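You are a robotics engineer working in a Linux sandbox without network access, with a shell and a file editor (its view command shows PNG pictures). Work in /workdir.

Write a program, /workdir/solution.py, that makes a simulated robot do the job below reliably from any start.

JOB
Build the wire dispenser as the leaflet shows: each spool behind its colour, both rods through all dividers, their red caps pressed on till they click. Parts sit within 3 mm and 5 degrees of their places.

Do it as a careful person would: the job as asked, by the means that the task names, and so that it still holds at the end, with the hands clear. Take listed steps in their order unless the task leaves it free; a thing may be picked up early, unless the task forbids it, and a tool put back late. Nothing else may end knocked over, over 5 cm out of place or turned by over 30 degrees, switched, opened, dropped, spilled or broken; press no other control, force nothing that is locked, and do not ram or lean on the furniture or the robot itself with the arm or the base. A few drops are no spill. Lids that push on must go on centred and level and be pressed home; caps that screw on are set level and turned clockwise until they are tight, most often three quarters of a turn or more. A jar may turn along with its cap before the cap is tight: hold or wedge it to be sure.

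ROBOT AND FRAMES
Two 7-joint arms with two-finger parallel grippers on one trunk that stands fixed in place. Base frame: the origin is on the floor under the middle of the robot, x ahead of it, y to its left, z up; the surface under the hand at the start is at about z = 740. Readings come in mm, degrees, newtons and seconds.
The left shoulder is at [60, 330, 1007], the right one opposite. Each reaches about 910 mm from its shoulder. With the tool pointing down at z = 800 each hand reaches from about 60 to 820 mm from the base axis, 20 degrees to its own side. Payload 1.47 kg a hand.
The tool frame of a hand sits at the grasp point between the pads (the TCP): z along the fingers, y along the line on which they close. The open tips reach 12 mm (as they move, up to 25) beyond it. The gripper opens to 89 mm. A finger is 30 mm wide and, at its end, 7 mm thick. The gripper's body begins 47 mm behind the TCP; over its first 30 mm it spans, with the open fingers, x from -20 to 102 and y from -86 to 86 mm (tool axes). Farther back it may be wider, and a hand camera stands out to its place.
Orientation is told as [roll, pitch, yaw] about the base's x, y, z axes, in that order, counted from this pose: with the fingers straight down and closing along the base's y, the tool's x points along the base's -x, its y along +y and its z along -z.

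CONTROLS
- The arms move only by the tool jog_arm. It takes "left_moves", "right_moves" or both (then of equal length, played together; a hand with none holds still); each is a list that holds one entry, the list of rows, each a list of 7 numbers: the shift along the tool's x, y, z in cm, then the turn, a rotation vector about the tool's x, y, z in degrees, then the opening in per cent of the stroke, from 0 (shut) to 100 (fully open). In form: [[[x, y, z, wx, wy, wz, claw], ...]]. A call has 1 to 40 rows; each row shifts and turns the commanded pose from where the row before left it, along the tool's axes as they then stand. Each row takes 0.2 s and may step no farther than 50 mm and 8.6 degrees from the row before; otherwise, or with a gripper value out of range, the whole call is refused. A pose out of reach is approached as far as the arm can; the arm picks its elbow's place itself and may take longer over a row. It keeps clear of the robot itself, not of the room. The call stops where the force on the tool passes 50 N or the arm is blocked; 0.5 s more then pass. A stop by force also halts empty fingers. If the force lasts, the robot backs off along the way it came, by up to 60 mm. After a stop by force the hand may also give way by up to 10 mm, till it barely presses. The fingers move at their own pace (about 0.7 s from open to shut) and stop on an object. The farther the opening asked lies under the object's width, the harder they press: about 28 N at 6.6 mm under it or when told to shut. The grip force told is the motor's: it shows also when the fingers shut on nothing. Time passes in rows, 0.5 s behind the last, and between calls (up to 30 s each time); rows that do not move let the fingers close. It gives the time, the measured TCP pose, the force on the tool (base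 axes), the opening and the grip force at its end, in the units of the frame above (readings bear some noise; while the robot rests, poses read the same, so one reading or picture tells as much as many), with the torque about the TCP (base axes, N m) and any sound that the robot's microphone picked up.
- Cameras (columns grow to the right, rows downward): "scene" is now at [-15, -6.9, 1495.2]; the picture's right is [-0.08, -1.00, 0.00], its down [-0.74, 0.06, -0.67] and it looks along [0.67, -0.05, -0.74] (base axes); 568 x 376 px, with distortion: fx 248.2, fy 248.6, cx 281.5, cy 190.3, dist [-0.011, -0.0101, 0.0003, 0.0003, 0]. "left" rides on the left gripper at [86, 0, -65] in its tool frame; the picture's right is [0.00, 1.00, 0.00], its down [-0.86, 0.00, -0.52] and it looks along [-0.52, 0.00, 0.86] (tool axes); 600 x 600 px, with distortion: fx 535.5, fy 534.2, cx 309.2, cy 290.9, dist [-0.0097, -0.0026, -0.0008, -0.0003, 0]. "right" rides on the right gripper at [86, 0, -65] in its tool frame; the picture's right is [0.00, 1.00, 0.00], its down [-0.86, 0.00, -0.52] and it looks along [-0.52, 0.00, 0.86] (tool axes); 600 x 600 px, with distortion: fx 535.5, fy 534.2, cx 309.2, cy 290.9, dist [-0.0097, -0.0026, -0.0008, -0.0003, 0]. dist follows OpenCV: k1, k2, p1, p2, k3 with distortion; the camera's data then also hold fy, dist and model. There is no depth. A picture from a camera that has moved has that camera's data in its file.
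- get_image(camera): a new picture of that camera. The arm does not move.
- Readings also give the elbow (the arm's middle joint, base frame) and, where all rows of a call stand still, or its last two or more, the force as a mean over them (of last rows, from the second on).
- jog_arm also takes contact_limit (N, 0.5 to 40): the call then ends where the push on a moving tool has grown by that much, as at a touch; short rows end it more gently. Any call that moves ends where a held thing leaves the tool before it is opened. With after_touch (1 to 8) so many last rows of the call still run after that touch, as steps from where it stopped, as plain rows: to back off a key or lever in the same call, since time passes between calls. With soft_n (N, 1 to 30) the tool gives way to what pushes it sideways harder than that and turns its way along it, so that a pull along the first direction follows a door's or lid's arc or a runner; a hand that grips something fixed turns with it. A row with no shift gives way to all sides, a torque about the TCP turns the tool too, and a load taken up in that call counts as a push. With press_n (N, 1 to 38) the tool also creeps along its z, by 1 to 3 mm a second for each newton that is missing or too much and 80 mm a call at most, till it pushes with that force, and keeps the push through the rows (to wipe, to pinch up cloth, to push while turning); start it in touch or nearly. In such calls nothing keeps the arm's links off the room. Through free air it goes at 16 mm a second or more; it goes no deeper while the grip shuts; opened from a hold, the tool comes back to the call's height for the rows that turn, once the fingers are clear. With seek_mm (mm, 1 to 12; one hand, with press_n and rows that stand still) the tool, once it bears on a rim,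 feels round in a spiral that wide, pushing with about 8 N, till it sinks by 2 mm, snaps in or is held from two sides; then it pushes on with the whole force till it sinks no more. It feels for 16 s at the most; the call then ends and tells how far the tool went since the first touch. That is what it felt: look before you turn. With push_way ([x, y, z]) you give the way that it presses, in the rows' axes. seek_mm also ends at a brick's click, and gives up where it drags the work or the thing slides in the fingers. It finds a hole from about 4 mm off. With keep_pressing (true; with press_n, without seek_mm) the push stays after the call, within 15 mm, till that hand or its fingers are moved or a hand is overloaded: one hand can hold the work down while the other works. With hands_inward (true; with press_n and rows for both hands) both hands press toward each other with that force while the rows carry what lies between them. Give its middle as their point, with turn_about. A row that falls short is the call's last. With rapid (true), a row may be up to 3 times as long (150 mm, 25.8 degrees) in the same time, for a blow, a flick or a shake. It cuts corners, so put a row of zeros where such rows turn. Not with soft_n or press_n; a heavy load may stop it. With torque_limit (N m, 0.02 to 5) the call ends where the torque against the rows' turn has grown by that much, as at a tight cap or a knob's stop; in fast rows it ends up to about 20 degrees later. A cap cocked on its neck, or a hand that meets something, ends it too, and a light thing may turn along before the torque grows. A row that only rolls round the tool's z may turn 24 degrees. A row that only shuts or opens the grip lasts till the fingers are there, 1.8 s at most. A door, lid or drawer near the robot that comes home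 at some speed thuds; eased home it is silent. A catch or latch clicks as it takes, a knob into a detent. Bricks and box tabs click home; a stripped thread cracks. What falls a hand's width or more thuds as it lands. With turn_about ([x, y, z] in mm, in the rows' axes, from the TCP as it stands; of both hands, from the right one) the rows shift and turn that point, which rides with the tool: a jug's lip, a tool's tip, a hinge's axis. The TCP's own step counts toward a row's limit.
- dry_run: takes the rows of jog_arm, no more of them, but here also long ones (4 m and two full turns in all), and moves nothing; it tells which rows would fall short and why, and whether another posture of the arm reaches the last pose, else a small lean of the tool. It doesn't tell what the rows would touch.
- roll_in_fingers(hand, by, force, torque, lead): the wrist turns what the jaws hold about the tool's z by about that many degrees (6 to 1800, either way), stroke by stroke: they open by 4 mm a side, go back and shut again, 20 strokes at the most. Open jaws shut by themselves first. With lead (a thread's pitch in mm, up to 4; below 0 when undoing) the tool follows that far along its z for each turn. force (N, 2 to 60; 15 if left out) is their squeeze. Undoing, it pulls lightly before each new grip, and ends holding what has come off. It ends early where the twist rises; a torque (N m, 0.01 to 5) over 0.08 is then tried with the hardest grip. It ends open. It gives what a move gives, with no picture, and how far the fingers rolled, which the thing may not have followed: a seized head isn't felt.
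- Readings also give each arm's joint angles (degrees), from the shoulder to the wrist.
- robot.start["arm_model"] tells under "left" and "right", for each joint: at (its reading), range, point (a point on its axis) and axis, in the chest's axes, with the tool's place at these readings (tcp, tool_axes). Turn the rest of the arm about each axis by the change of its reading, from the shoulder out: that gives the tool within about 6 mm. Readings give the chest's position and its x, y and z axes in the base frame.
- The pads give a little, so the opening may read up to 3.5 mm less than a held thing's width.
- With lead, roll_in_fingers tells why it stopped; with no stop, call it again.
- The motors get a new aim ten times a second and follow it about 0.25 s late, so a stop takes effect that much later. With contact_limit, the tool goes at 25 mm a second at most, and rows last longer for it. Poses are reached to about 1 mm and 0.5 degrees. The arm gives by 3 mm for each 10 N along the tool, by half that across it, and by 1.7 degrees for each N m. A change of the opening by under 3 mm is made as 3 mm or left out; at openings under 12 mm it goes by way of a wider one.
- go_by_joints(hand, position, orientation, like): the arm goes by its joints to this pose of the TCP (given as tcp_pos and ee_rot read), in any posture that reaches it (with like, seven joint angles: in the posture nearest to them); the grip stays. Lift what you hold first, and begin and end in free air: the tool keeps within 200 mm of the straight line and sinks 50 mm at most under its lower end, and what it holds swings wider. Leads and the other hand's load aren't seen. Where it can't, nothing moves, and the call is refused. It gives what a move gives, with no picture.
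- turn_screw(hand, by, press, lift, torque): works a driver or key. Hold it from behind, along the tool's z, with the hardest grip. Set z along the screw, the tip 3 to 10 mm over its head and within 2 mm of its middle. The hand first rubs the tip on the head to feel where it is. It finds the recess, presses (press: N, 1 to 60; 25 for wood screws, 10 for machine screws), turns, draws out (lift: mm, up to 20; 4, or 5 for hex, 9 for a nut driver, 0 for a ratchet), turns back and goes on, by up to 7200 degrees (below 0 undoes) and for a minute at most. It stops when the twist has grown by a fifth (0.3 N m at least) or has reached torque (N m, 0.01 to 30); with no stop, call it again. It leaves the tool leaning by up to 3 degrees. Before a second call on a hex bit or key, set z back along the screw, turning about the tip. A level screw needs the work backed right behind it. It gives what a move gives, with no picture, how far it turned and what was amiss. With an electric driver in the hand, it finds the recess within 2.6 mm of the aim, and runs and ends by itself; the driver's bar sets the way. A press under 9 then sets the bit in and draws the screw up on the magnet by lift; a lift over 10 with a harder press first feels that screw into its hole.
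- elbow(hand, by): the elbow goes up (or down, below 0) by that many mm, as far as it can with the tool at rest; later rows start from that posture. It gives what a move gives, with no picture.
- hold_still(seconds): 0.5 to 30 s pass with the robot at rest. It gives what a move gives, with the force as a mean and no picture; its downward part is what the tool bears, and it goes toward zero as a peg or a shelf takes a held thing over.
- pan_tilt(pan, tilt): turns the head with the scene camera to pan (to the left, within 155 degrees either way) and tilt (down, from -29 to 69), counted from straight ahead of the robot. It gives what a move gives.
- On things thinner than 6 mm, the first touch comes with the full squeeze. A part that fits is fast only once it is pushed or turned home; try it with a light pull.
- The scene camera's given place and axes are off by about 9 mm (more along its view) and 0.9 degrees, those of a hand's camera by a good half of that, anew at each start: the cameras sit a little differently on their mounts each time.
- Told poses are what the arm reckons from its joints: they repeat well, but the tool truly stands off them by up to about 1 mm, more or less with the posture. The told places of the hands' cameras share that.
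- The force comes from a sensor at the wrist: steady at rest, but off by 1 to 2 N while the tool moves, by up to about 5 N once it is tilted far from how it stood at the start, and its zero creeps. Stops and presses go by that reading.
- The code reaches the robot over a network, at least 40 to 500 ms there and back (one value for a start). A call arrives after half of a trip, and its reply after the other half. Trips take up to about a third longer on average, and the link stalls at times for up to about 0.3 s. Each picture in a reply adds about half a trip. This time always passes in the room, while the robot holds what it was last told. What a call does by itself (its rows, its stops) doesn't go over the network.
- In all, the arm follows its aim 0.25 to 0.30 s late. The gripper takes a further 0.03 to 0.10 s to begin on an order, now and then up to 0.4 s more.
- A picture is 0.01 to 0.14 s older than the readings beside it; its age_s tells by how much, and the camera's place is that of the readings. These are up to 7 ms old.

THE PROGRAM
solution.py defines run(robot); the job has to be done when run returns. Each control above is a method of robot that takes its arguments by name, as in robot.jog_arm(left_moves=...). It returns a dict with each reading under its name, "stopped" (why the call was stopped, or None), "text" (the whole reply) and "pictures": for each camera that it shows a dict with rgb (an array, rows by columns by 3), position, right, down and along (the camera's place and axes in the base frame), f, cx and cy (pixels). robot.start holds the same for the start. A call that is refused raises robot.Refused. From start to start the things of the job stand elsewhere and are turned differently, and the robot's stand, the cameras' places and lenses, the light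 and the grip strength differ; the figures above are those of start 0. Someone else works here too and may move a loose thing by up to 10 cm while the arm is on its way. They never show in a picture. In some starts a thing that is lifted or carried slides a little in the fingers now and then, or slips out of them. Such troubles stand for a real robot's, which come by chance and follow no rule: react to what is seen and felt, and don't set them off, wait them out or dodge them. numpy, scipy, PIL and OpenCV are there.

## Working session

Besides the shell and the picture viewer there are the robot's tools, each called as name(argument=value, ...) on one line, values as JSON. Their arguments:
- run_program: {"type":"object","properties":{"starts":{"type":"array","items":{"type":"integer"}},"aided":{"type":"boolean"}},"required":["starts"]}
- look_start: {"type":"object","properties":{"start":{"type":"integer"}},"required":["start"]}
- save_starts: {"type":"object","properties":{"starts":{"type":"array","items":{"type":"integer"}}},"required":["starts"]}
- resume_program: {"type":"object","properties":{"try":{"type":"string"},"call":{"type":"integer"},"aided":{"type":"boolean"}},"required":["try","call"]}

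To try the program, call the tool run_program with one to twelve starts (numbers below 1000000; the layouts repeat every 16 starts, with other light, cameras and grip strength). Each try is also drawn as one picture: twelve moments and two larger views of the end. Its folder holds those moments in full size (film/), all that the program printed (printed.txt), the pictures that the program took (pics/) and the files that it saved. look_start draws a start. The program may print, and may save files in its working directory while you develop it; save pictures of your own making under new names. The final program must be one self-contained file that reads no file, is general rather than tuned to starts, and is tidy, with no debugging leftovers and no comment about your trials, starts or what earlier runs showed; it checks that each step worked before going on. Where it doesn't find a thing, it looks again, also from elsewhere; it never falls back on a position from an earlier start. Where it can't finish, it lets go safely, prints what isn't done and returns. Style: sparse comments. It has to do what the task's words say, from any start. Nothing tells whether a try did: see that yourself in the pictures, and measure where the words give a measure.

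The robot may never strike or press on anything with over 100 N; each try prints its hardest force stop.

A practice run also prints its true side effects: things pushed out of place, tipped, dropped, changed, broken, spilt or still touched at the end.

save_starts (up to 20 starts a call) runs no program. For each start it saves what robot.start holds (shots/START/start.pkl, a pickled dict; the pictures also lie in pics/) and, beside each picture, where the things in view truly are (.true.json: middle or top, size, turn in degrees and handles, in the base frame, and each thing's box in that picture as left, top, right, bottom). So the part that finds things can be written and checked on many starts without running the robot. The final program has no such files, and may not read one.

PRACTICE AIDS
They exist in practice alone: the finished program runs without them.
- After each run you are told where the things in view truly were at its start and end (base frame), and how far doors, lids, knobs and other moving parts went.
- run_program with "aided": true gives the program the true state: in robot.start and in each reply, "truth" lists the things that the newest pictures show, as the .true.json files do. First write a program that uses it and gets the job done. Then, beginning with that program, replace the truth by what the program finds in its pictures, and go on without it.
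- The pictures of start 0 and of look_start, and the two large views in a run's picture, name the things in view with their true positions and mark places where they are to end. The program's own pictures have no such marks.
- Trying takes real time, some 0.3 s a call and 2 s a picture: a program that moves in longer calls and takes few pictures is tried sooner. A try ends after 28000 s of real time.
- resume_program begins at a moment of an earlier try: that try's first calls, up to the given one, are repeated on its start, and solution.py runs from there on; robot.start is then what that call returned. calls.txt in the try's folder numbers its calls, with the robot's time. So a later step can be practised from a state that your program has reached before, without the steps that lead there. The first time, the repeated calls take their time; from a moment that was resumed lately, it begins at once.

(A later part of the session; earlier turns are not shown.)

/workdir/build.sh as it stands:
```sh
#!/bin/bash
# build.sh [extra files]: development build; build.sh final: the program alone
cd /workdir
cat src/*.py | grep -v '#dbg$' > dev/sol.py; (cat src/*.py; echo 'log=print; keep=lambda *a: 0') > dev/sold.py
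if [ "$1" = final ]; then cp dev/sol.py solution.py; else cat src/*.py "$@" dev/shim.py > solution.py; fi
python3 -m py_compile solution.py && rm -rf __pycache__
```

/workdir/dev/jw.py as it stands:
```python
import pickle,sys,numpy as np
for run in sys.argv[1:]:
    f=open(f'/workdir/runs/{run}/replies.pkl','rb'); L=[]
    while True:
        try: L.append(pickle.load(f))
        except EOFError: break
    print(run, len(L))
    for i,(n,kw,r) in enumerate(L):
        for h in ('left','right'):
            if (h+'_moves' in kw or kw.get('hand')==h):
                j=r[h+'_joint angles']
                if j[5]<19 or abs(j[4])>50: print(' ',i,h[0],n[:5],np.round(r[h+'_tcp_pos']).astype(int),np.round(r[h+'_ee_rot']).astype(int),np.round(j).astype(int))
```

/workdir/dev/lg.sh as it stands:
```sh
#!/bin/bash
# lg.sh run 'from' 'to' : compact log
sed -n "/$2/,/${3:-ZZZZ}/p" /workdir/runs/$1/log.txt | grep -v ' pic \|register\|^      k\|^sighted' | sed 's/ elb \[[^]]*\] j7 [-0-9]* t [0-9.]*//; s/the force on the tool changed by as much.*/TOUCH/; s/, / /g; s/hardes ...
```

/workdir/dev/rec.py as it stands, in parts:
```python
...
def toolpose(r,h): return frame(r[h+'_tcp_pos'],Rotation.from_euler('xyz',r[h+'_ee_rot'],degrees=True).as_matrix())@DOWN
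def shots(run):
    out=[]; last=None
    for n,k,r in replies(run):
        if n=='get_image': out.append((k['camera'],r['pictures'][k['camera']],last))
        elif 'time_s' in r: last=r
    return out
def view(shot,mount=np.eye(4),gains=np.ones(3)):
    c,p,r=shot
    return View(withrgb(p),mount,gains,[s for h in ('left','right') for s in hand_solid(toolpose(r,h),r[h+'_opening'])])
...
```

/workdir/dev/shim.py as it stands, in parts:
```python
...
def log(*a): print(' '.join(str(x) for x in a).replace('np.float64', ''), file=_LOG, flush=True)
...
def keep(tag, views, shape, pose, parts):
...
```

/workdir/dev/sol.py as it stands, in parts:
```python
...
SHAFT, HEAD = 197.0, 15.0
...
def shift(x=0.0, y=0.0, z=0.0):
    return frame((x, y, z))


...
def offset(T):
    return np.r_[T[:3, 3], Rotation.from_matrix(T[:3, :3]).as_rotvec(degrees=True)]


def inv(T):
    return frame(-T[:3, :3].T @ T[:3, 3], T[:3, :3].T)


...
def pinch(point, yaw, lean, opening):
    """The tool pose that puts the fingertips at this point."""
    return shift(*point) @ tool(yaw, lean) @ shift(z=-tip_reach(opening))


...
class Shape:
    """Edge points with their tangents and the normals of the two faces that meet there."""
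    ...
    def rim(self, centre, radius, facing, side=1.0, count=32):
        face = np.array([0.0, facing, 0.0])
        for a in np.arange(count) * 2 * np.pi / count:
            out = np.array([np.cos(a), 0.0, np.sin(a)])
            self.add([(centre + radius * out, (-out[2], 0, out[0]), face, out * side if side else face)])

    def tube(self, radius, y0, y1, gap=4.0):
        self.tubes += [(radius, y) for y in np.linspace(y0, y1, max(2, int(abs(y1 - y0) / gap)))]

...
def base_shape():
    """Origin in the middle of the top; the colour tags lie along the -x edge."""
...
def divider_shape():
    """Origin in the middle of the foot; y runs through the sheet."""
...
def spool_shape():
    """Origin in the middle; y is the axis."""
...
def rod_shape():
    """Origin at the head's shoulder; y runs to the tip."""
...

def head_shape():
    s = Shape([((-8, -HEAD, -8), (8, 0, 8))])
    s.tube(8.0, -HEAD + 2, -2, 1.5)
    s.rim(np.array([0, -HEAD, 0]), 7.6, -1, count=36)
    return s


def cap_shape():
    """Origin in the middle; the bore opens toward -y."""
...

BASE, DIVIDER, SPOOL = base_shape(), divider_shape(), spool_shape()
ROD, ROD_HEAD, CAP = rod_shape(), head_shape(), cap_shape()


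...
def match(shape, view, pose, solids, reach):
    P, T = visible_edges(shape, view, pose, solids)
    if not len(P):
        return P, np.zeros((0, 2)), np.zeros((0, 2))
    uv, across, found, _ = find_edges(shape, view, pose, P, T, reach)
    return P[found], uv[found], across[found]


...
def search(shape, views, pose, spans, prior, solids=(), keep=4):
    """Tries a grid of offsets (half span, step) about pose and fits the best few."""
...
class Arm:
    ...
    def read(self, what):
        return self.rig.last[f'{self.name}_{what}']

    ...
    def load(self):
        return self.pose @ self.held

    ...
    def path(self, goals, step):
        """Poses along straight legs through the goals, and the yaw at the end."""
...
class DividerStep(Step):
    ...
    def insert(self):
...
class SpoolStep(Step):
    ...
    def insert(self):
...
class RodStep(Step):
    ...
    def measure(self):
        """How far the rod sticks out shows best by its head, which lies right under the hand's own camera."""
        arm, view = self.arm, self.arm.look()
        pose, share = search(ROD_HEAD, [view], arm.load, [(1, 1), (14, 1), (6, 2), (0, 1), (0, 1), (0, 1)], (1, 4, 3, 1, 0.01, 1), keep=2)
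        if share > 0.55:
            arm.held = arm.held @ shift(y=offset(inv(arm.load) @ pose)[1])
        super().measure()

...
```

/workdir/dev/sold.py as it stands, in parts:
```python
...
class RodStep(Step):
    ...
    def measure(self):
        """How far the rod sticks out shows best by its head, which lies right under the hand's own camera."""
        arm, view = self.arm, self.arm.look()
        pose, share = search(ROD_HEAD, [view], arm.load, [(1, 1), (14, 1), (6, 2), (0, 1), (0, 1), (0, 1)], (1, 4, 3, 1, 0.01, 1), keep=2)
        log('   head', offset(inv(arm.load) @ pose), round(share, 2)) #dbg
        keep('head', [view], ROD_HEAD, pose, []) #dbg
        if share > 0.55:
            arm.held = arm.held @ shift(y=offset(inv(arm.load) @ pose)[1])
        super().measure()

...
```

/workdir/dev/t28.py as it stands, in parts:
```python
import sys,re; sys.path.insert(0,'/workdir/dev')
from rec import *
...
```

View /workdir/pics/m1.png

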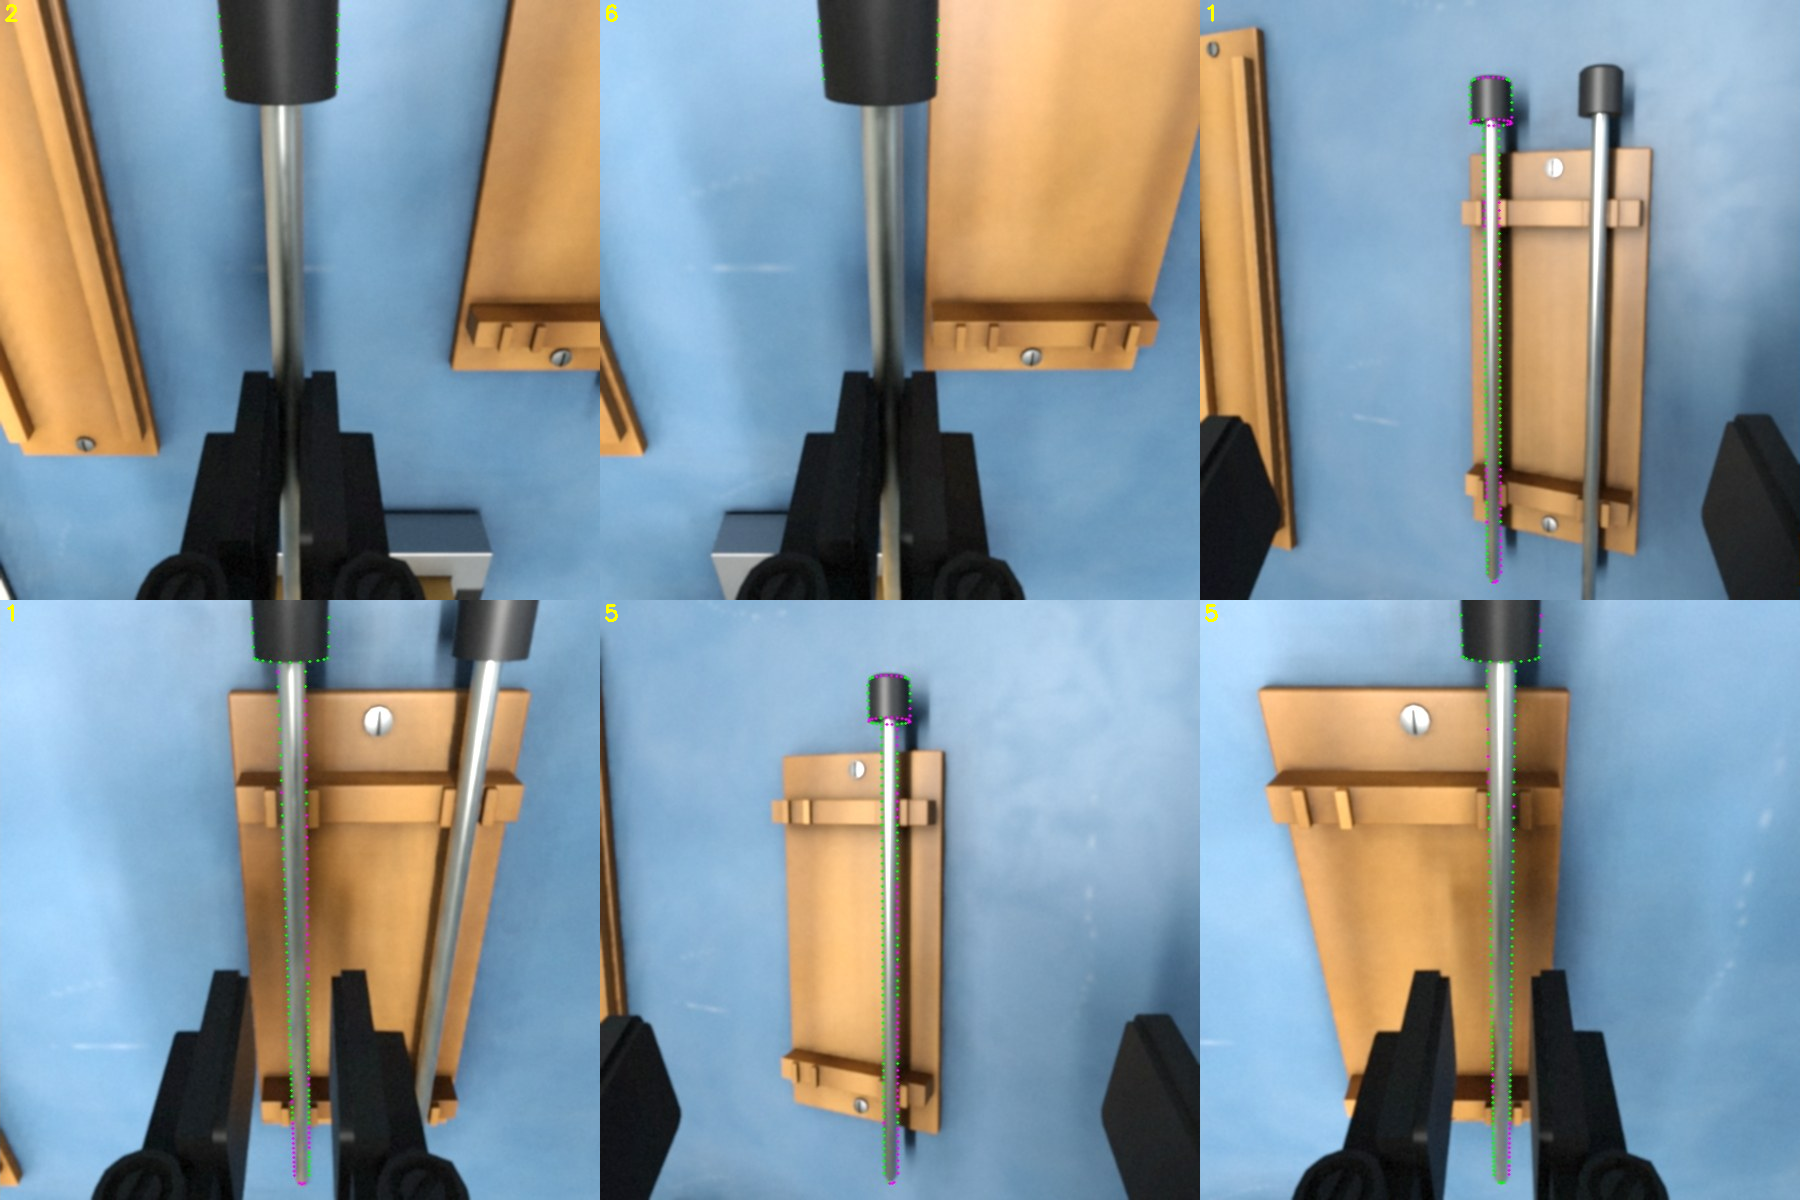

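```bash
cd /workdir && cat > dev/ed.py <<'E'
def sub(f,a,b,n=1):
    s=open(f).read(); assert s.count(a)>=1,(f,a); assert n!=1 or s.count(a)==1,(f,a,s.count(a)); open(f,'w').write(s.replace(a,b))
G,S,V,F,T,A,B,R,J=['/workdir/src/'+x+'.py' for x in '10_geom 20_shapes 30_view 40_find 45_stray 50_arm 60_bench 65_rescue 70_job'.split()]
E
python3 - <<'E'
import sys; sys.path.insert(0,'/workdir/dev'); from ed import *
sub(S,"""def head_shape():
    s = Shape([((-8, -HEAD, -8), (8, 0, 8))])
    s.tube(8.0, -HEAD + 2, -2, 1.5)
    s.rim(np.array([0, -HEAD, 0]), 7.6, -1, count=36)
    return s
""","""def head_shape(y, radius, facing):
    \"\"\"A rod's head with one of its two rims.\"\"\"
    s = Shape([((-8, -HEAD, -8), (8, 0, 8))])
    s.tube(8.0, -HEAD + 2, -2, 1.5)
    s.rim(np.array([0, y, 0]), radius, facing, count=40)
    return s
""")
sub(S,"""BASE, DIVIDER, SPOOL = base_shape(), divider_shape(), spool_shape()
ROD, ROD_HEAD, CAP = rod_shape(), head_shape(), cap_shape()
""","""BASE, DIVIDER, SPOOL, ROD, CAP = base_shape(), divider_shape(), spool_shape(), rod_shape(), cap_shape()
ROD_HEAD, ROD_SHOULDER = head_shape(-HEAD, 7.6, -1), head_shape(0, 8.0, 1)
""")
sub(J,"search(ROD_HEAD, [view], arm.load, [(1, 1), (14, 1), (6, 2), (0, 1), (0, 1), (0, 1)], (1, 4, 3, 1, 0.01, 1), keep=2)","search(ROD_SHOULDER, [view], arm.load, [(1, 0.5), (14, 0.5), (6, 2), (0, 1), (0, 1), (0, 1)],\n                             (1, 4, 3, 1, 0.01, 1), keep=2)")
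sub(J,"keep('head', [view], ROD_HEAD,","keep('head', [view], ROD_SHOULDER,")
E
./build.sh; cat > dev/t29.py <<'E'
import sys,re; sys.path.insert(0,'/workdir/dev')
from rec import *
run='019_start18'; S=shots(run); st=pickle.load(open(f'/workdir/runs/{run}/state_447.pkl','rb')); a=st['arms'][1]; ims=[]
for n,sh in enumerate(S):
    if sh[0]=='right' and sh[2]['right_opening']<7 and sh[2]['right_opening']>3:
        v=view(sh,a['mount'],a['gains'])
        for off in ((0,0,0),(0,8,2),(0,-9,-3)):
            guess=toolpose(sh[2],'right')@inv(pinch((0,70,-7),90,0,6))@shift(*off)
            pose,share=search(ROD_SHOULDER,[v],guess,[(1,0.5),(14,0.5),(6,2),(0,1),(0,1),(0,1)],(1,4,3,1,0.01,1),keep=2)
            print(n,off,offset(inv(guess)@pose)[:3]+off,share)
E
python3 dev/t29.py
```

```text
4 (0, 0, 0) [ 0.09  0.9  -0.91] 1.0
4 (0, 8, 2) [ 0.09  0.9  -0.91] 1.0
4 (0, -9, -3) [ 0.09  0.9  -0.89] 1.0
11 (0, 0, 0) [ 0.22  0.38 -0.41] 1.0
11 (0, 8, 2) [ 0.22  0.38 -0.41] 1.0
11 (0, -9, -3) [ 0.21  0.37 -0.4 ] 1.0
```

run_program(starts=[17,19,24,26,27,7])

```text
start 17: the program ran to its end; ended at 1145 s after 654 calls; force stops 0; side effects: none; picture: runs/020_start17/film.png
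truly, at the start (base frame, mm): plywood divider middle [698.0, 323.0, 787.0], turned -90.0 degrees; plywood divider middle [698.0, 286.0, 787.0], turned -90.0 degrees; plywood divider middle [698.0, 249.0, 787.0], turned -90.0 degrees; plywood divider middle [698.0, 212.0, 787.0], turned -90.0 degrees; plywood divider middle [698.0, 175.0, 787.0], turned -90.0 degrees; plywood divider middle [698.0, 138.0, 787.0], turned -90.0 degrees; red spool middle [699.0, -410.0, 771.0], turned -180.0 degrees; yellow spool middle [699.0, -260.0, 771.0], turned -180.0 degrees; green spool middle [699.0, -460.0, 771.0], turned -180.0 degrees; blue spool middle [699.0, -310.0, 771.0], turned -180.0 degrees; black spool middle [699.0, -360.0, 771.0], turned -180.0 degrees; locking rod middle [497.0, -355.0, 761.0], turned 0.0 degrees; locking rod middle [539.0, -355.0, 761.0], turned -180.0 degrees; rod cap middle [503.0, 200.0, 758.0], turned -173.0 degrees; rod cap middle [547.0, 200.0, 758.0], turned -173.0 degrees; dispenser base middle [588.0, -70.0, 751.0], turned -90.0 degrees
truly, at the end (base frame, mm): plywood divider middle [588.0, -157.0, 789.0], turned -90.0 degrees; plywood divider middle [588.0, -123.0, 789.0], turned -90.0 degrees; plywood divider middle [588.0, -87.0, 789.0], turned -90.0 degrees; plywood divider middle [588.0, -52.0, 789.0], turned -90.0 degrees; plywood divider middle [588.0, -17.0, 789.0], turned -90.0 degrees; plywood divider middle [589.0, 18.0, 789.0], turned -90.0 degrees; red spool middle [589.0, 1.0, 792.0], turned 180.0 degrees; yellow spool middle [589.0, -34.0, 792.0], turned -179.0 degrees; green spool middle [589.0, -70.0, 792.0], turned -180.0 degrees; blue spool middle [589.0, -105.0, 792.0], turned 180.0 degrees; black spool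 middle [588.0, -139.0, 792.0], turned 180.0 degrees; locking rod middle [565.0, -72.0, 818.0], turned 0.0 degrees; locking rod middle [611.0, -71.0, 818.0], turned 180.0 degrees; rod cap middle [565.0, 31.0, 818.0], turned 180.0 degrees; rod cap middle [611.0, 32.0, 818.0], turned 180.0 degrees; dispenser base middle [588.0, -70.0, 751.0], turned -90.0 degrees

start 19: the program ran to its end; ended at 1046 s after 630 calls; force stops 0; side effects: none; picture: runs/020_start19/film.png
truly, at the start (base frame, mm): plywood divider middle [748.0, 373.0, 787.0], turned -90.0 degrees; plywood divider middle [748.0, 336.0, 787.0], turned -90.0 degrees; plywood divider middle [748.0, 299.0, 787.0], turned -90.0 degrees; plywood divider middle [748.0, 262.0, 787.0], turned -90.0 degrees; plywood divider middle [748.0, 225.0, 787.0], turned -90.0 degrees; plywood divider middle [748.0, 188.0, 787.0], turned -90.0 degrees; red spool middle [749.0, -360.0, 771.0], turned -180.0 degrees; yellow spool middle [749.0, -210.0, 771.0], turned -180.0 degrees; green spool middle [749.0, -410.0, 771.0], turned -180.0 degrees; blue spool middle [749.0, -260.0, 771.0], turned -180.0 degrees; black spool middle [749.0, -310.0, 771.0], turned -180.0 degrees; locking rod middle [547.0, -305.0, 761.0], turned 0.0 degrees; locking rod middle [589.0, -305.0, 761.0], turned -180.0 degrees; rod cap middle [553.0, 250.0, 758.0], turned -173.0 degrees
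truly, at the end (base frame, mm): plywood divider middle [638.0, -107.0, 789.0], turned -90.0 degrees; plywood divider middle [638.0, -72.0, 789.0], turned -90.0 degrees; plywood divider middle [638.0, -37.0, 789.0], turned -90.0 degrees; plywood divider middle [638.0, -2.0, 789.0], turned -90.0 degrees; plywood divider middle [638.0, 33.0, 789.0], turned -90.0 degrees; plywood divider middle [639.0, 68.0, 789.0], turned -90.0 degrees; red spool middle [639.0, 51.0, 792.0], turned 180.0 degrees; yellow spool middle [639.0, 16.0, 792.0], turned 180.0 degrees; green spool middle [639.0, -20.0, 792.0], turned 180.0 degrees; blue spool middle [639.0, -55.0, 792.0], turned 180.0 degrees; black spool middle [639.0, -89.0, 792.0], turned 180.0 degrees; locking rod middle [615.0, -22.0, 818.0], turned 0.0 degrees; locking rod middle [661.0, -22.0, 818.0], turned 180.0 degrees; rod cap middle [615.0, 81.0, 818.0], turned 180.0 degrees; rod cap middle [661.0, 81.0, 818.0], turned 180.0 degrees
TROUBLE divider 3 a part slipped out of the left hand

start 24: the program ran to its end; ended at 1016 s after 644 calls; force stops 0; side effects: none; picture: runs/020_start24/film.png
truly, at the start (base frame, mm): plywood divider middle [698.0, 323.0, 787.0], turned -90.0 degrees; plywood divider middle [698.0, 286.0, 787.0], turned -90.0 degrees; plywood divider middle [698.0, 249.0, 787.0], turned -90.0 degrees; plywood divider middle [698.0, 212.0, 787.0], turned -90.0 degrees; plywood divider middle [698.0, 175.0, 787.0], turned -90.0 degrees; plywood divider middle [698.0, 138.0, 787.0], turned -90.0 degrees; red spool middle [699.0, -410.0, 771.0], turned -180.0 degrees; yellow spool middle [699.0, -260.0, 771.0], turned -180.0 degrees; green spool middle [699.0,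 -460.0, 771.0], turned -180.0 degrees; blue spool middle [699.0, -310.0, 771.0], turned -180.0 degrees; black spool middle [699.0, -360.0, 771.0], turned -180.0 degrees; locking rod middle [497.0, -355.0, 761.0], turned 0.0 degrees; locking rod middle [539.0, -355.0, 761.0], turned -180.0 degrees; rod cap middle [503.0, 200.0, 758.0], turned -173.0 degrees; rod cap middle [547.0, 200.0, 758.0], turned -173.0 degrees; dispenser base middle [588.0, -70.0, 751.0], turned -90.0 degrees
truly, at the end (base frame, mm): plywood divider middle [588.0, -157.0, 789.0], turned -90.0 degrees; plywood divider middle [588.0, -122.0, 789.0], turned -90.0 degrees; plywood divider middle [588.0, -87.0, 789.0], turned -90.0 degrees; plywood divider middle [588.0, -52.0, 789.0], turned -90.0 degrees; plywood divider middle [589.0, -17.0, 789.0], turned -90.0 degrees; plywood divider middle [588.0, 18.0, 789.0], turned -90.0 degrees; red spool middle [589.0, 1.0, 792.0], turned 180.0 degrees; yellow spool middle [589.0, -34.0, 792.0], turned -180.0 degrees; green spool middle [589.0, -70.0, 792.0], turned -180.0 degrees; blue spool middle [589.0, -105.0, 792.0], turned -180.0 degrees; black spool middle [589.0, -139.0, 792.0], turned 180.0 degrees; locking rod middle [565.0, -71.0, 818.0], turned 0.0 degrees; locking rod middle [611.0, -71.0, 818.0], turned 180.0 degrees; rod cap middle [565.0, 32.0, 818.0], turned 180.0 degrees; rod cap middle [611.0, 32.0, 818.0], turned 180.0 degrees; dispenser base middle [588.0, -70.0, 751.0], turned -90.0 degrees

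start 26: the program ran to its end; ended at 981 s after 622 calls; force stops 0; side effects: none; picture: runs/020_start26/film.png
truly, at the start (base frame, mm): plywood divider middle [698.0, 323.0, 787.0], turned -90.0 degrees; plywood divider middle [698.0, 286.0, 787.0], turned -90.0 degrees; plywood divider middle [698.0, 249.0, 787.0], turned -90.0 degrees; plywood divider middle [698.0, 212.0, 787.0], turned -90.0 degrees; plywood divider middle [698.0, 175.0, 787.0], turned -90.0 degrees; plywood divider middle [698.0, 138.0, 787.0], turned -90.0 degrees; red spool middle [699.0, -410.0, 771.0], turned -180.0 degrees; yellow spool middle [699.0, -260.0, 771.0], turned -180.0 degrees; green spool middle [699.0, -460.0, 771.0], turned -180.0 degrees; blue spool middle [699.0, -310.0, 771.0], turned -180.0 degrees; black spool middle [699.0, -360.0, 771.0], turned -180.0 degrees; locking rod middle [497.0, -355.0, 761.0], turned 0.0 degrees; locking rod middle [539.0, -355.0, 761.0], turned -180.0 degrees; rod cap middle [503.0, 200.0, 758.0], turned -173.0 degrees; rod cap middle [547.0, 200.0, 758.0], turned -173.0 degrees; dispenser base middle [588.0, -70.0, 751.0], turned -90.0 degrees
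truly, at the end (base frame, mm): plywood divider middle [589.0, -157.0, 789.0], turned -90.0 degrees; plywood divider middle [589.0, -122.0, 789.0], turned -90.0 degrees; plywood divider middle [589.0, -87.0, 789.0], turned -90.0 degrees; plywood divider middle [589.0, -52.0, 789.0], turned -90.0 degrees; plywood divider middle [589.0, -17.0, 789.0], turned -90.0 degrees; plywood divider middle [589.0, 18.0, 789.0], turned -90.0 degrees; red spool middle [589.0, 1.0, 792.0], turned -180.0 degrees; yellow spool middle [589.0, -34.0, 792.0], turned -180.0 degrees; green spool middle [589.0, -70.0, 792.0], turned -179.0 degrees; blue spool middle [588.0, -105.0, 792.0], turned -180.0 degrees; black spool middle [588.0, -139.0, 792.0], turned 180.0 degrees; locking rod middle [565.0, -71.0, 818.0], turned 0.0 degrees; locking rod middle [611.0, -71.0, 818.0], turned -180.0 degrees; rod cap middle [565.0, 32.0, 818.0], turned -180.0 degrees; rod cap middle [611.0, 32.0, 818.0], turned -180.0 degrees; dispenser base middle [588.0, -70.0, 751.0], turned -90.0 degrees
TROUBLE divider 3 a part slipped out of the left hand

start 27: the program ran to its end; ended at 1025 s after 640 calls; force stops 0; side effects: none; picture: runs/020_start27/film.png
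truly, at the start (base frame, mm): plywood divider middle [698.0, 273.0, 787.0], turned -90.0 degrees; plywood divider middle [698.0, 236.0, 787.0], turned -90.0 degrees; plywood divider middle [698.0, 199.0, 787.0], turned -90.0 degrees; plywood divider middle [698.0, 161.0, 787.0], turned -90.0 degrees; plywood divider middle [698.0, 124.0, 787.0], turned -90.0 degrees; plywood divider middle [698.0, 87.0, 787.0], turned -90.0 degrees; red spool middle [699.0, -460.0, 771.0], turned 180.0 degrees; yellow spool middle [699.0, -310.0, 771.0], turned -180.0 degrees; green spool middle [699.0, -510.0, 771.0], turned -180.0 degrees; blue spool middle [699.0, -360.0, 771.0], turned -180.0 degrees; black spool middle [699.0, -410.0, 771.0], turned 180.0 degrees; locking rod middle [497.0, -405.0, 761.0], turned 0.0 degrees; locking rod middle [539.0, -405.0, 761.0], turned -180.0 degrees; rod cap middle [503.0, 150.0, 758.0], turned -173.0 degrees; rod cap middle [547.0, 150.0, 758.0], turned -173.0 degrees; dispenser base middle [588.0, -120.0, 751.0], turned -90.0 degrees
truly, at the end (base frame, mm): plywood divider middle [589.0, -207.0, 789.0], turned -90.0 degrees; plywood divider middle [588.0, -173.0, 789.0], turned -90.0 degrees; plywood divider middle [588.0, -138.0, 789.0], turned -90.0 degrees; plywood divider middle [588.0, -102.0, 789.0], turned -90.0 degrees; plywood divider middle [588.0, -68.0, 789.0], turned -90.0 degrees; plywood divider middle [588.0, -33.0, 789.0], turned -90.0 degrees; red spool middle [589.0, -50.0, 792.0], turned -180.0 degrees; yellow spool middle [589.0, -84.0, 792.0], turned -180.0 degrees; green spool middle [589.0, -121.0, 792.0], turned -180.0 degrees; blue spool middle [589.0, -155.0, 792.0], turned 180.0 degrees; black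 spool middle [589.0, -190.0, 792.0], turned -180.0 degrees; locking rod middle [565.0, -121.0, 818.0], turned 0.0 degrees; locking rod middle [611.0, -122.0, 818.0], turned -180.0 degrees; rod cap middle [564.0, -18.0, 818.0], turned -180.0 degrees; rod cap middle [610.0, -19.0, 818.0], turned -180.0 degrees; dispenser base middle [588.0, -120.0, 751.0], turned -90.0 degrees

start 7: the program ran to its end; ended at 1232 s after 707 calls; force stops 0; side effects: none; picture: runs/020_start7/film.png
truly, at the start (base frame, mm): plywood divider middle [698.0, 373.0, 787.0], turned -90.0 degrees; plywood divider middle [698.0, 336.0, 787.0], turned -90.0 degrees; plywood divider middle [698.0, 299.0, 787.0], turned -90.0 degrees; plywood divider middle [698.0, 262.0, 787.0], turned -90.0 degrees; plywood divider middle [698.0, 225.0, 787.0], turned -90.0 degrees; plywood divider middle [698.0, 188.0, 787.0], turned -90.0 degrees; red spool middle [699.0, -360.0, 771.0], turned -180.0 degrees; yellow spool middle [699.0, -210.0, 771.0], turned -180.0 degrees; green spool middle [699.0, -410.0, 771.0], turned -180.0 degrees; blue spool middle [699.0, -260.0, 771.0], turned -180.0 degrees; black spool middle [699.0, -310.0, 771.0], turned -180.0 degrees; locking rod middle [497.0, -305.0, 761.0], turned 0.0 degrees; locking rod middle [539.0, -305.0, 761.0], turned -180.0 degrees; rod cap middle [503.0, 250.0, 758.0], turned -173.0 degrees; rod cap middle [547.0, 250.0, 758.0], turned -173.0 degrees; dispenser base middle [588.0, -20.0, 751.0], turned -90.0 degrees
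truly, at the end (base frame, mm): plywood divider middle [589.0, -107.0, 789.0], turned -90.0 degrees; plywood divider middle [589.0, -72.0, 789.0], turned -90.0 degrees; plywood divider middle [589.0, -37.0, 789.0], turned -90.0 degrees; plywood divider middle [588.0, -2.0, 789.0], turned -90.0 degrees; plywood divider middle [588.0, 33.0, 789.0], turned -90.0 degrees; plywood divider middle [588.0, 68.0, 789.0], turned -90.0 degrees; red spool middle [589.0, 50.0, 792.0], turned -180.0 degrees; yellow spool middle [589.0, 16.0, 792.0], turned -180.0 degrees; green spool middle [589.0, -21.0, 792.0], turned -180.0 degrees; blue spool middle [589.0, -55.0, 792.0], turned -180.0 degrees; black spool middle [589.0, -89.0, 792.0], turned -180.0 degrees; locking rod middle [565.0, -20.0, 818.0], turned 0.0 degrees; locking rod middle [611.0, -21.0, 818.0], turned 180.0 degrees; rod cap middle [564.0, 83.0, 818.0], turned -180.0 degrees; rod cap middle [611.0, 82.0, 818.0], turned 180.0 degrees; dispenser base middle [588.0, -20.0, 751.0], turned -90.0 degrees
TROUBLE divider 2 a part slipped out of the left hand
TROUBLE the green spool the spool does not go into its notches
```

```bash
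cd /workdir && cat > dev/st.py <<'E'
import sys,re,glob
for d in sorted(glob.glob(f'/workdir/runs/{sys.argv[1]}_*')):
    out=[];cur=None
    for l in open(d+'/log.txt'):
        m=re.match(r'== (.*) call',l)
        if m: cur=[m[1].replace('the ','').replace('divider ','d').replace(' spool','').replace('cap of ','c-')[:7],0,0,'']; out.append(cur)
        elif cur is None: continue
        elif '  ended' in l: cur[1]+=1
        elif '  seated' in l: cur[2]+=1
        elif l.startswith('  !!'): cur[3]+='!!'
        elif l.startswith('  !'): cur[3]+='!'
        elif 'survey' in l: cur[3]+='s'
    print(d.split('/')[-1],' '.join(f'{n}:{a}/{b}{c}' for n,a,b,c in out if (a,b,c)!=(1,1,'')))
E
python3 dev/st.py 020; python3 dev/jw.py 020_start17 020_start19 020_start7 | head -40; W=150 dev/lg.sh 020_start7 '== the green spool' '== the blue' | grep -v '^  #.* l ' | head -110
```

```text
020_start17 yellow:2/1 black:4/1
020_start19 d3:0/1!! black:4/1 rear ro:1/2 front r:1/2
020_start24 green:6/1
020_start26 d3:1/2!!s
020_start27 blue:4/1 black:1/1! c-rear :2/1
020_start7 d2:0/1!! green:16/1!!
020_start17 655
  39 l jog_a [548 -68 931] [   0   31 -180] [ 16  23  33 104 -52  44  79]
  120 l jog_a [566  27 924] [  22   19 -168] [ 38  11  -7 123  16  19  26]
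  184 l jog_a [566  -9 924] [  22   20 -168] [ 40  14  -6 119  10  19  34]
020_start19 631
020_start7 708
  146 l jog_a [568  42 924] [  22   19 -168] [ 40  10 -10 124  20  19  21]
  528 r jog_a [ 492 -305  876] [-23  22  82] [ 14  -5  -2 144 -50  36 146]
  567 r jog_a [ 440 -305  872] [-27  21  80] [  2 -16  11 157 -53  32 153]
  655 l jog_a [486 246 856] [ -1  18 179] [-13  -6  25 150  -9  18  20]
== the green spool call 319
  #320 r [625.0 -232.4 918.7] [0.0 26.2 -179.5] F [-0.2 -1.1 0.2] op 88.7 0.1 
  #321 r [680.0 -410.7 918.1] [0.1 23.1 -179.6] F [-0.2 -0.8 0.3] op 88.7 0.0 
  near [ 699.12 -410.01  769.69   -0.29   -0.      0.12] 0.96
  #323 r [697.5 -409.5 855.2] [0.3 6.0 -180.0] F [-0.4 -0.1 0.2] op 36.0 0.0 
  hover [ 699.17 -409.91  770.13   -0.12    0.      0.22] [0.96 0.97]
  #325 r [697.1 -410.2 847.4] [-0.1 5.9 -179.7] F [-0.2 -0.4 0.1] op 36.0 0.0 
  #326 r [697.6 -410.3 809.8] [0.0 5.9 -179.8] F [-0.4 -0.4 0.5] op 36.0 0.0 
  #327 r [697.7 -410.3 810.0] [0.1 5.9 -179.8] F [-0.4 -0.2 0.6] op 24.8 27.9 
  #328 r [698.3 -410.4 827.8] [0.0 5.9 -179.8] F [-0.3 -0.3 -0.5] op 24.8 27.8 
  #329 r [698.0 -410.3 918.4] [0.0 5.8 -179.8] F [-0.5 -0.3 -0.9] op 24.8 28.3 
  #330 r [627.6 -163.3 918.5] [0.1 5.9 -179.9] F [-0.1 -0.7 -0.4] op 24.8 28.0 
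  #331 r [586.8 -21.0 919.0] [0.1 5.9 -179.7] F [-0.4 -0.3 -0.4] op 24.8 27.9 
  #335 r [587.1 -20.7 910.4] [0.1 5.9 -179.8] F [-0.4 -0.2 -0.4] op 24.8 27.4 
   held [-0.33 -0.68  0.3   0.02  0.    0.42] at [  0.08  -1.06 109.42   0.02  -0.     0.34] [(0.84) (0.89)]
  #338 r [587.3 -20.5 897.4] [0.1 5.9 -179.8] F [-0.5 -0.3 -0.2] op 24.8 27.4 
   held [-0.11 -0.14 -0.22 -0.02  0.   -0.19] at [ 0.35 -0.83 96.2   0.   -0.    0.15] [(0.86) (0.92)]
  #341 r [587.5 -19.6 893.8] [0.1 5.9 -179.8] F [-0.2 -0.3 -0.1] op 24.8 27.6 
   entry [ 0.55  0.06 62.6 ]
  #342 r [587.2 -18.8 892.2] [0.0 5.9 -179.7] F [-0.4 -0.3 0.8] op 24.8 28.2 stopped in row 5 (right hand): TOUCH
    feel [-0.2  0.   0.9] 12.0
  #343 r [587.4 -20.2 892.2] [0.0 5.9 -179.8] F [-0.5 -0.2 2.7] op 24.8 28.2 
    feel [-0.3  0.1  2.8] 11.1
  #344 r [587.4 -20.0 892.2] [-0.1 5.9 -179.7] F [-1.0 -0.3 4.3] op 24.8 27.3 
    feel [-0.8  0.   4.4] 9.9
   ended [ 0.45 -0.19 60.99]
  #345 r [586.8 -19.4 897.3] [0.1 5.9 -179.7] F [-0.3 -0.3 -0.3] op 24.8 27.0 
   held [ 0.18 -0.13  0.5  -0.17 -0.    0.21] at [-0.13  0.06 96.6  -0.16 -0.    0.45] [(0.87) (0.84)]
  #348 r [586.9 -19.4 893.5] [0.1 5.9 179.7] F [-0.4 -0.1 -0.1] op 24.8 27.8 
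   entry [-0.03  0.05 62.8 ]
  #349 r [587.3 -18.6 892.4] [0.0 5.9 179.8] F [-0.6 -0.2 0.7] op 24.8 27.9 stopped in row 4 (right hand): TOUCH
    feel [-0.2 -0.1  0.8] 12.7
  #350 r [587.4 -19.7 892.3] [0.0 5.9 179.8] F [-1.0 0.0 2.5] op 24.8 27.6 
    feel [-0.6  0.1  2.6] 11.8
  #351 r [587.4 -19.5 892.3] [-0.1 5.9 179.8] F [-1.3 -0.2 4.2] op 24.8 28.1 
    feel [-0.9 -0.1  4.3] 10.6
   ended [ 0.47  0.08 61.6 ]
  #352 r [587.4 -20.0 897.4] [0.1 5.9 179.7] F [-0.4 -0.4 -0.1] op 24.8 28.3 
   held [-0.1   0.2  -0.67 -0.1  -0.    0.13] at [ 0.28 -0.33 96.03 -0.27  0.   -0.04] [(0.91) (0.84)]
  #355 r [587.2 -19.0 894.3] [0.1 5.9 179.7] F [-0.2 -0.2 -0.1] op 24.8 28.4 
   entry [ 0.09  0.67 62.93]
  #356 r [587.6 -18.3 892.5] [0.0 5.9 179.8] F [-0.6 -0.3 0.8] op 24.8 28.5 stopped in row 5 (right hand): TOUCH
    feel [-0.4 -0.1  0.9] 12.1
  #357 r [587.5 -19.2 892.3] [-0.1 5.9 179.7] F [-0.7 0.0 2.5] op 24.8 27.8 
    feel [-0.5  0.2  2.6] 11.2
  #358 r [587.4 -19.0 892.2] [-0.1 6.0 179.8] F [-1.1 -0.3 4.0] op 24.8 27.6 
    feel [-0.9 -0.1  4.1] 10.0
   ended [ 0.36  0.81 60.83]
  #359 r [587.3 -20.0 897.5] [-0.4 5.8 179.7] F [-0.2 -0.2 -0.3] op 24.8 27.7 
   held [-0.09 -0.15  0.08 -0.02  0.   -0.18] at [ 0.31 -0.02 96.21  0.21  0.1  -0.16] [(0.9) (0.87)]
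  #362 r [586.5 -20.8 894.3] [-0.4 5.8 179.7] F [-0.2 -0.2 -0.3] op 24.8 27.5 
   entry [-0.49 -0.82 63.01]
  #363 r [587.2 -20.6 892.3] [-0.4 5.8 179.6] F [0.0 -0.2 0.7] op 24.8 27.8 stopped in row 5 (right hand): TOUCH
    feel [0.2 0.  1. ] 12.0
  #364 r [587.2 -20.5 892.2] [-0.5 5.9 179.7] F [-0.3 -0.2 2.5] op 24.8 27.2 
    feel [-0.1  0.   2.8] 11.1
  #365 r [587.3 -20.3 892.2] [-0.5 5.9 179.7] F [-0.6 -0.2 4.1] op 24.8 28.4 
    feel [-0.4  0.   4.4] 9.9
   ended [ 0.38 -0.25 60.91]
  #366 r [587.1 -19.5 898.0] [-0.4 5.8 179.7] F [-0.1 -0.4 -0.4] op 24.8 28.5 
   held [-0.03  0.   -0.46 -0.09  0.   -0.04] at [-0.11  0.19 96.26  0.12  0.1  -0.22] [(0.88) (0.82)]
  #369 r [587.0 -19.0 894.5] [-0.1 5.9 179.9] F [-0.3 -0.3 -0.3] op 24.8 27.3 
   entry [-0.14  0.49 62.76]
  #370 r [587.4 -18.1 892.6] [-0.2 5.9 179.9] F [-0.5 -0.2 0.8] op 24.8 27.3 stopped in row 4 (right hand): TOUCH
    feel [-0.2  0.1  1.1] 11.9
  #371 r [587.4 -18.2 892.5] [-0.2 5.9 179.9] F [-0.5 -0.2 2.5] op 24.8 27.9 
    feel [-0.2  0.1  2.8] 10.9
  #372 r [586.9 -18.0 892.2] [-0.3 5.9 180.0] F [-1.3 -0.3 4.0] op 24.8 27.9 
    feel [-1.   0.   4.3] 9.7
   ended [-0.23  1.63 60.46]
  #373 r [586.5 -19.6 897.9] [-0.1 5.8 179.9] F [-0.4 -0.4 -0.3] op 24.8 28.3 
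   held [0.54 0.2  0.68 0.   0.   0.03] at [-0.41  0.27 96.84 -0.18  0.1  -0.02] [(0.83) (0.84)]
  #376 r [586.7 -20.3 893.9] [-0.1 5.8 179.9] F [-0.4 -0.2 -0.3] op 24.8 27.4 
   entry [-0.22 -0.43 62.84]
  #377 r [587.3 -19.9 892.5] [-0.2 5.8 179.9] F [-0.5 -0.2 0.8] op 24.8 27.9 stopped in row 5 (right hand): TOUCH
    feel [-0.1  0.   1.1] 12.4
  #378 r [587.3 -20.9 892.2] [-0.2 5.9 179.9] F [-0.8 -0.1 2.5] op 24.8 27.9 
    feel [-0.4  0.1  2.8] 11.5
  #379 r [587.4 -20.8 892.2] [-0.3 5.9 179.9] F [-0.9 -0.3 4.1] op 24.8 27.5 
    feel [-0.5 -0.1  4.4] 10.3
   ended [ 0.55 -0.79 61.14]
  #380 r [586.3 -20.1 897.4] [-0.1 5.8 179.9] F [-0.1 -0.2 -0.4] op 24.8 27.9 
   held [-0.28 -0.43 -0.11  0.01  0.    0.03] at [-0.46 -0.63 96.23 -0.17  0.1   0.03] [(0.86) (0.84)]
  #383 r [586.5 -19.1 893.8] [-0.1 5.8 179.9] F [-0.3 -0.3 -0.3] op 24.8 27.7 
   entry [-0.25  0.37 62.63]
  #384 r [587.2 -18.5 892.3] [-0.2 5.9 179.9] F [-0.4 -0.4 0.9] op 24.8 27.9 stopped in row 5 (right hand): TOUCH
    feel [-0.1 -0.1  1.2] 12.1
  #385 r [587.2 -18.4 892.2] [-0.2 5.9 179.9] F [-0.5 -0.2 2.7] op 24.8 28.3 
    feel [-0.2  0.1  3. ] 11.2
   ended [ 0.52  1.13 61.03]
  #386 r [586.4 -19.8 897.3] [-0.1 5.8 179.9] F [-0.3 -0.6 -0.1] op 24.8 27.8 
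   held [-0.17  0.29  0.13  0.16 -0.   -0.12] at [-0.49  0.03 96.26 -0.    0.1  -0.09] [(0.85) (0.87)]
  #389 r [586.8 -20.7 894.1] [-0.1 5.9 179.9] F [-0.4 -0.4 -0.2] op 24.8 27.7 
   entry [-0.03 -0.87 63.06]
  #390 r [587.1 -20.1 892.2] [-0.2 5.8 179.9] F [-0.7 -0.1 0.9] op 24.8 28.1 stopped in row 5 (right hand): TOUCH
    feel [-0.3  0.3  1.1] 12.2
  #391 r [587.1 -20.0 892.2] [-0.2 5.9 179.9] F [-0.6 -0.2 2.7] op 24.8 27.8 
    feel [-0.2  0.2  2.9] 11.3
  #392 r [587.2 -19.8 892.2] [-0.3 5.9 179.9] F [-0.9 -0.3 4.2] op 24.8 28.2 
    feel [-0.5  0.1  4.4] 10.1
   ended [ 0.38  0.16 61.16]
  #393 r [586.3 -20.0 897.3] [-0.1 5.8 179.9] F [-0.3 -0.2 -0.2] op 24.8 28.1 
   held [ 0.26  0.06 -0.12 -0.11 -0.    0.2 ] at [-0.39 -0.18 96.14 -0.11  0.1   0.1 ] [(0.86) (0.87)]
  #396 r [586.6 -18.9 894.3] [-0.1 5.9 179.9] F [-0.4 -0.2 -0.3] op 24.8 28.0 
   entry [-0.02  0.92 63.14]
  #397 r [586.9 -19.0 892.5] [-0.2 5.9 179.9] F [-0.4 -0.2 0.6] op 24.8 28.4 stopped in row 5 (right hand): TOUCH
    feel [0.  0.  0.9] 12.3
  #398 r [586.9 -18.9 892.4] [-0.2 5.9 179.9] F [-0.6 -0.3 2.6] op 24.8 27.9 
    feel [-0.2 -0.1  2.9] 11.4
  #399 r [586.8 -18.9 892.3] [-0.4 6.1 179.9] F [-0.4 -0.4 4.2] op 24.8 27.8 
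```

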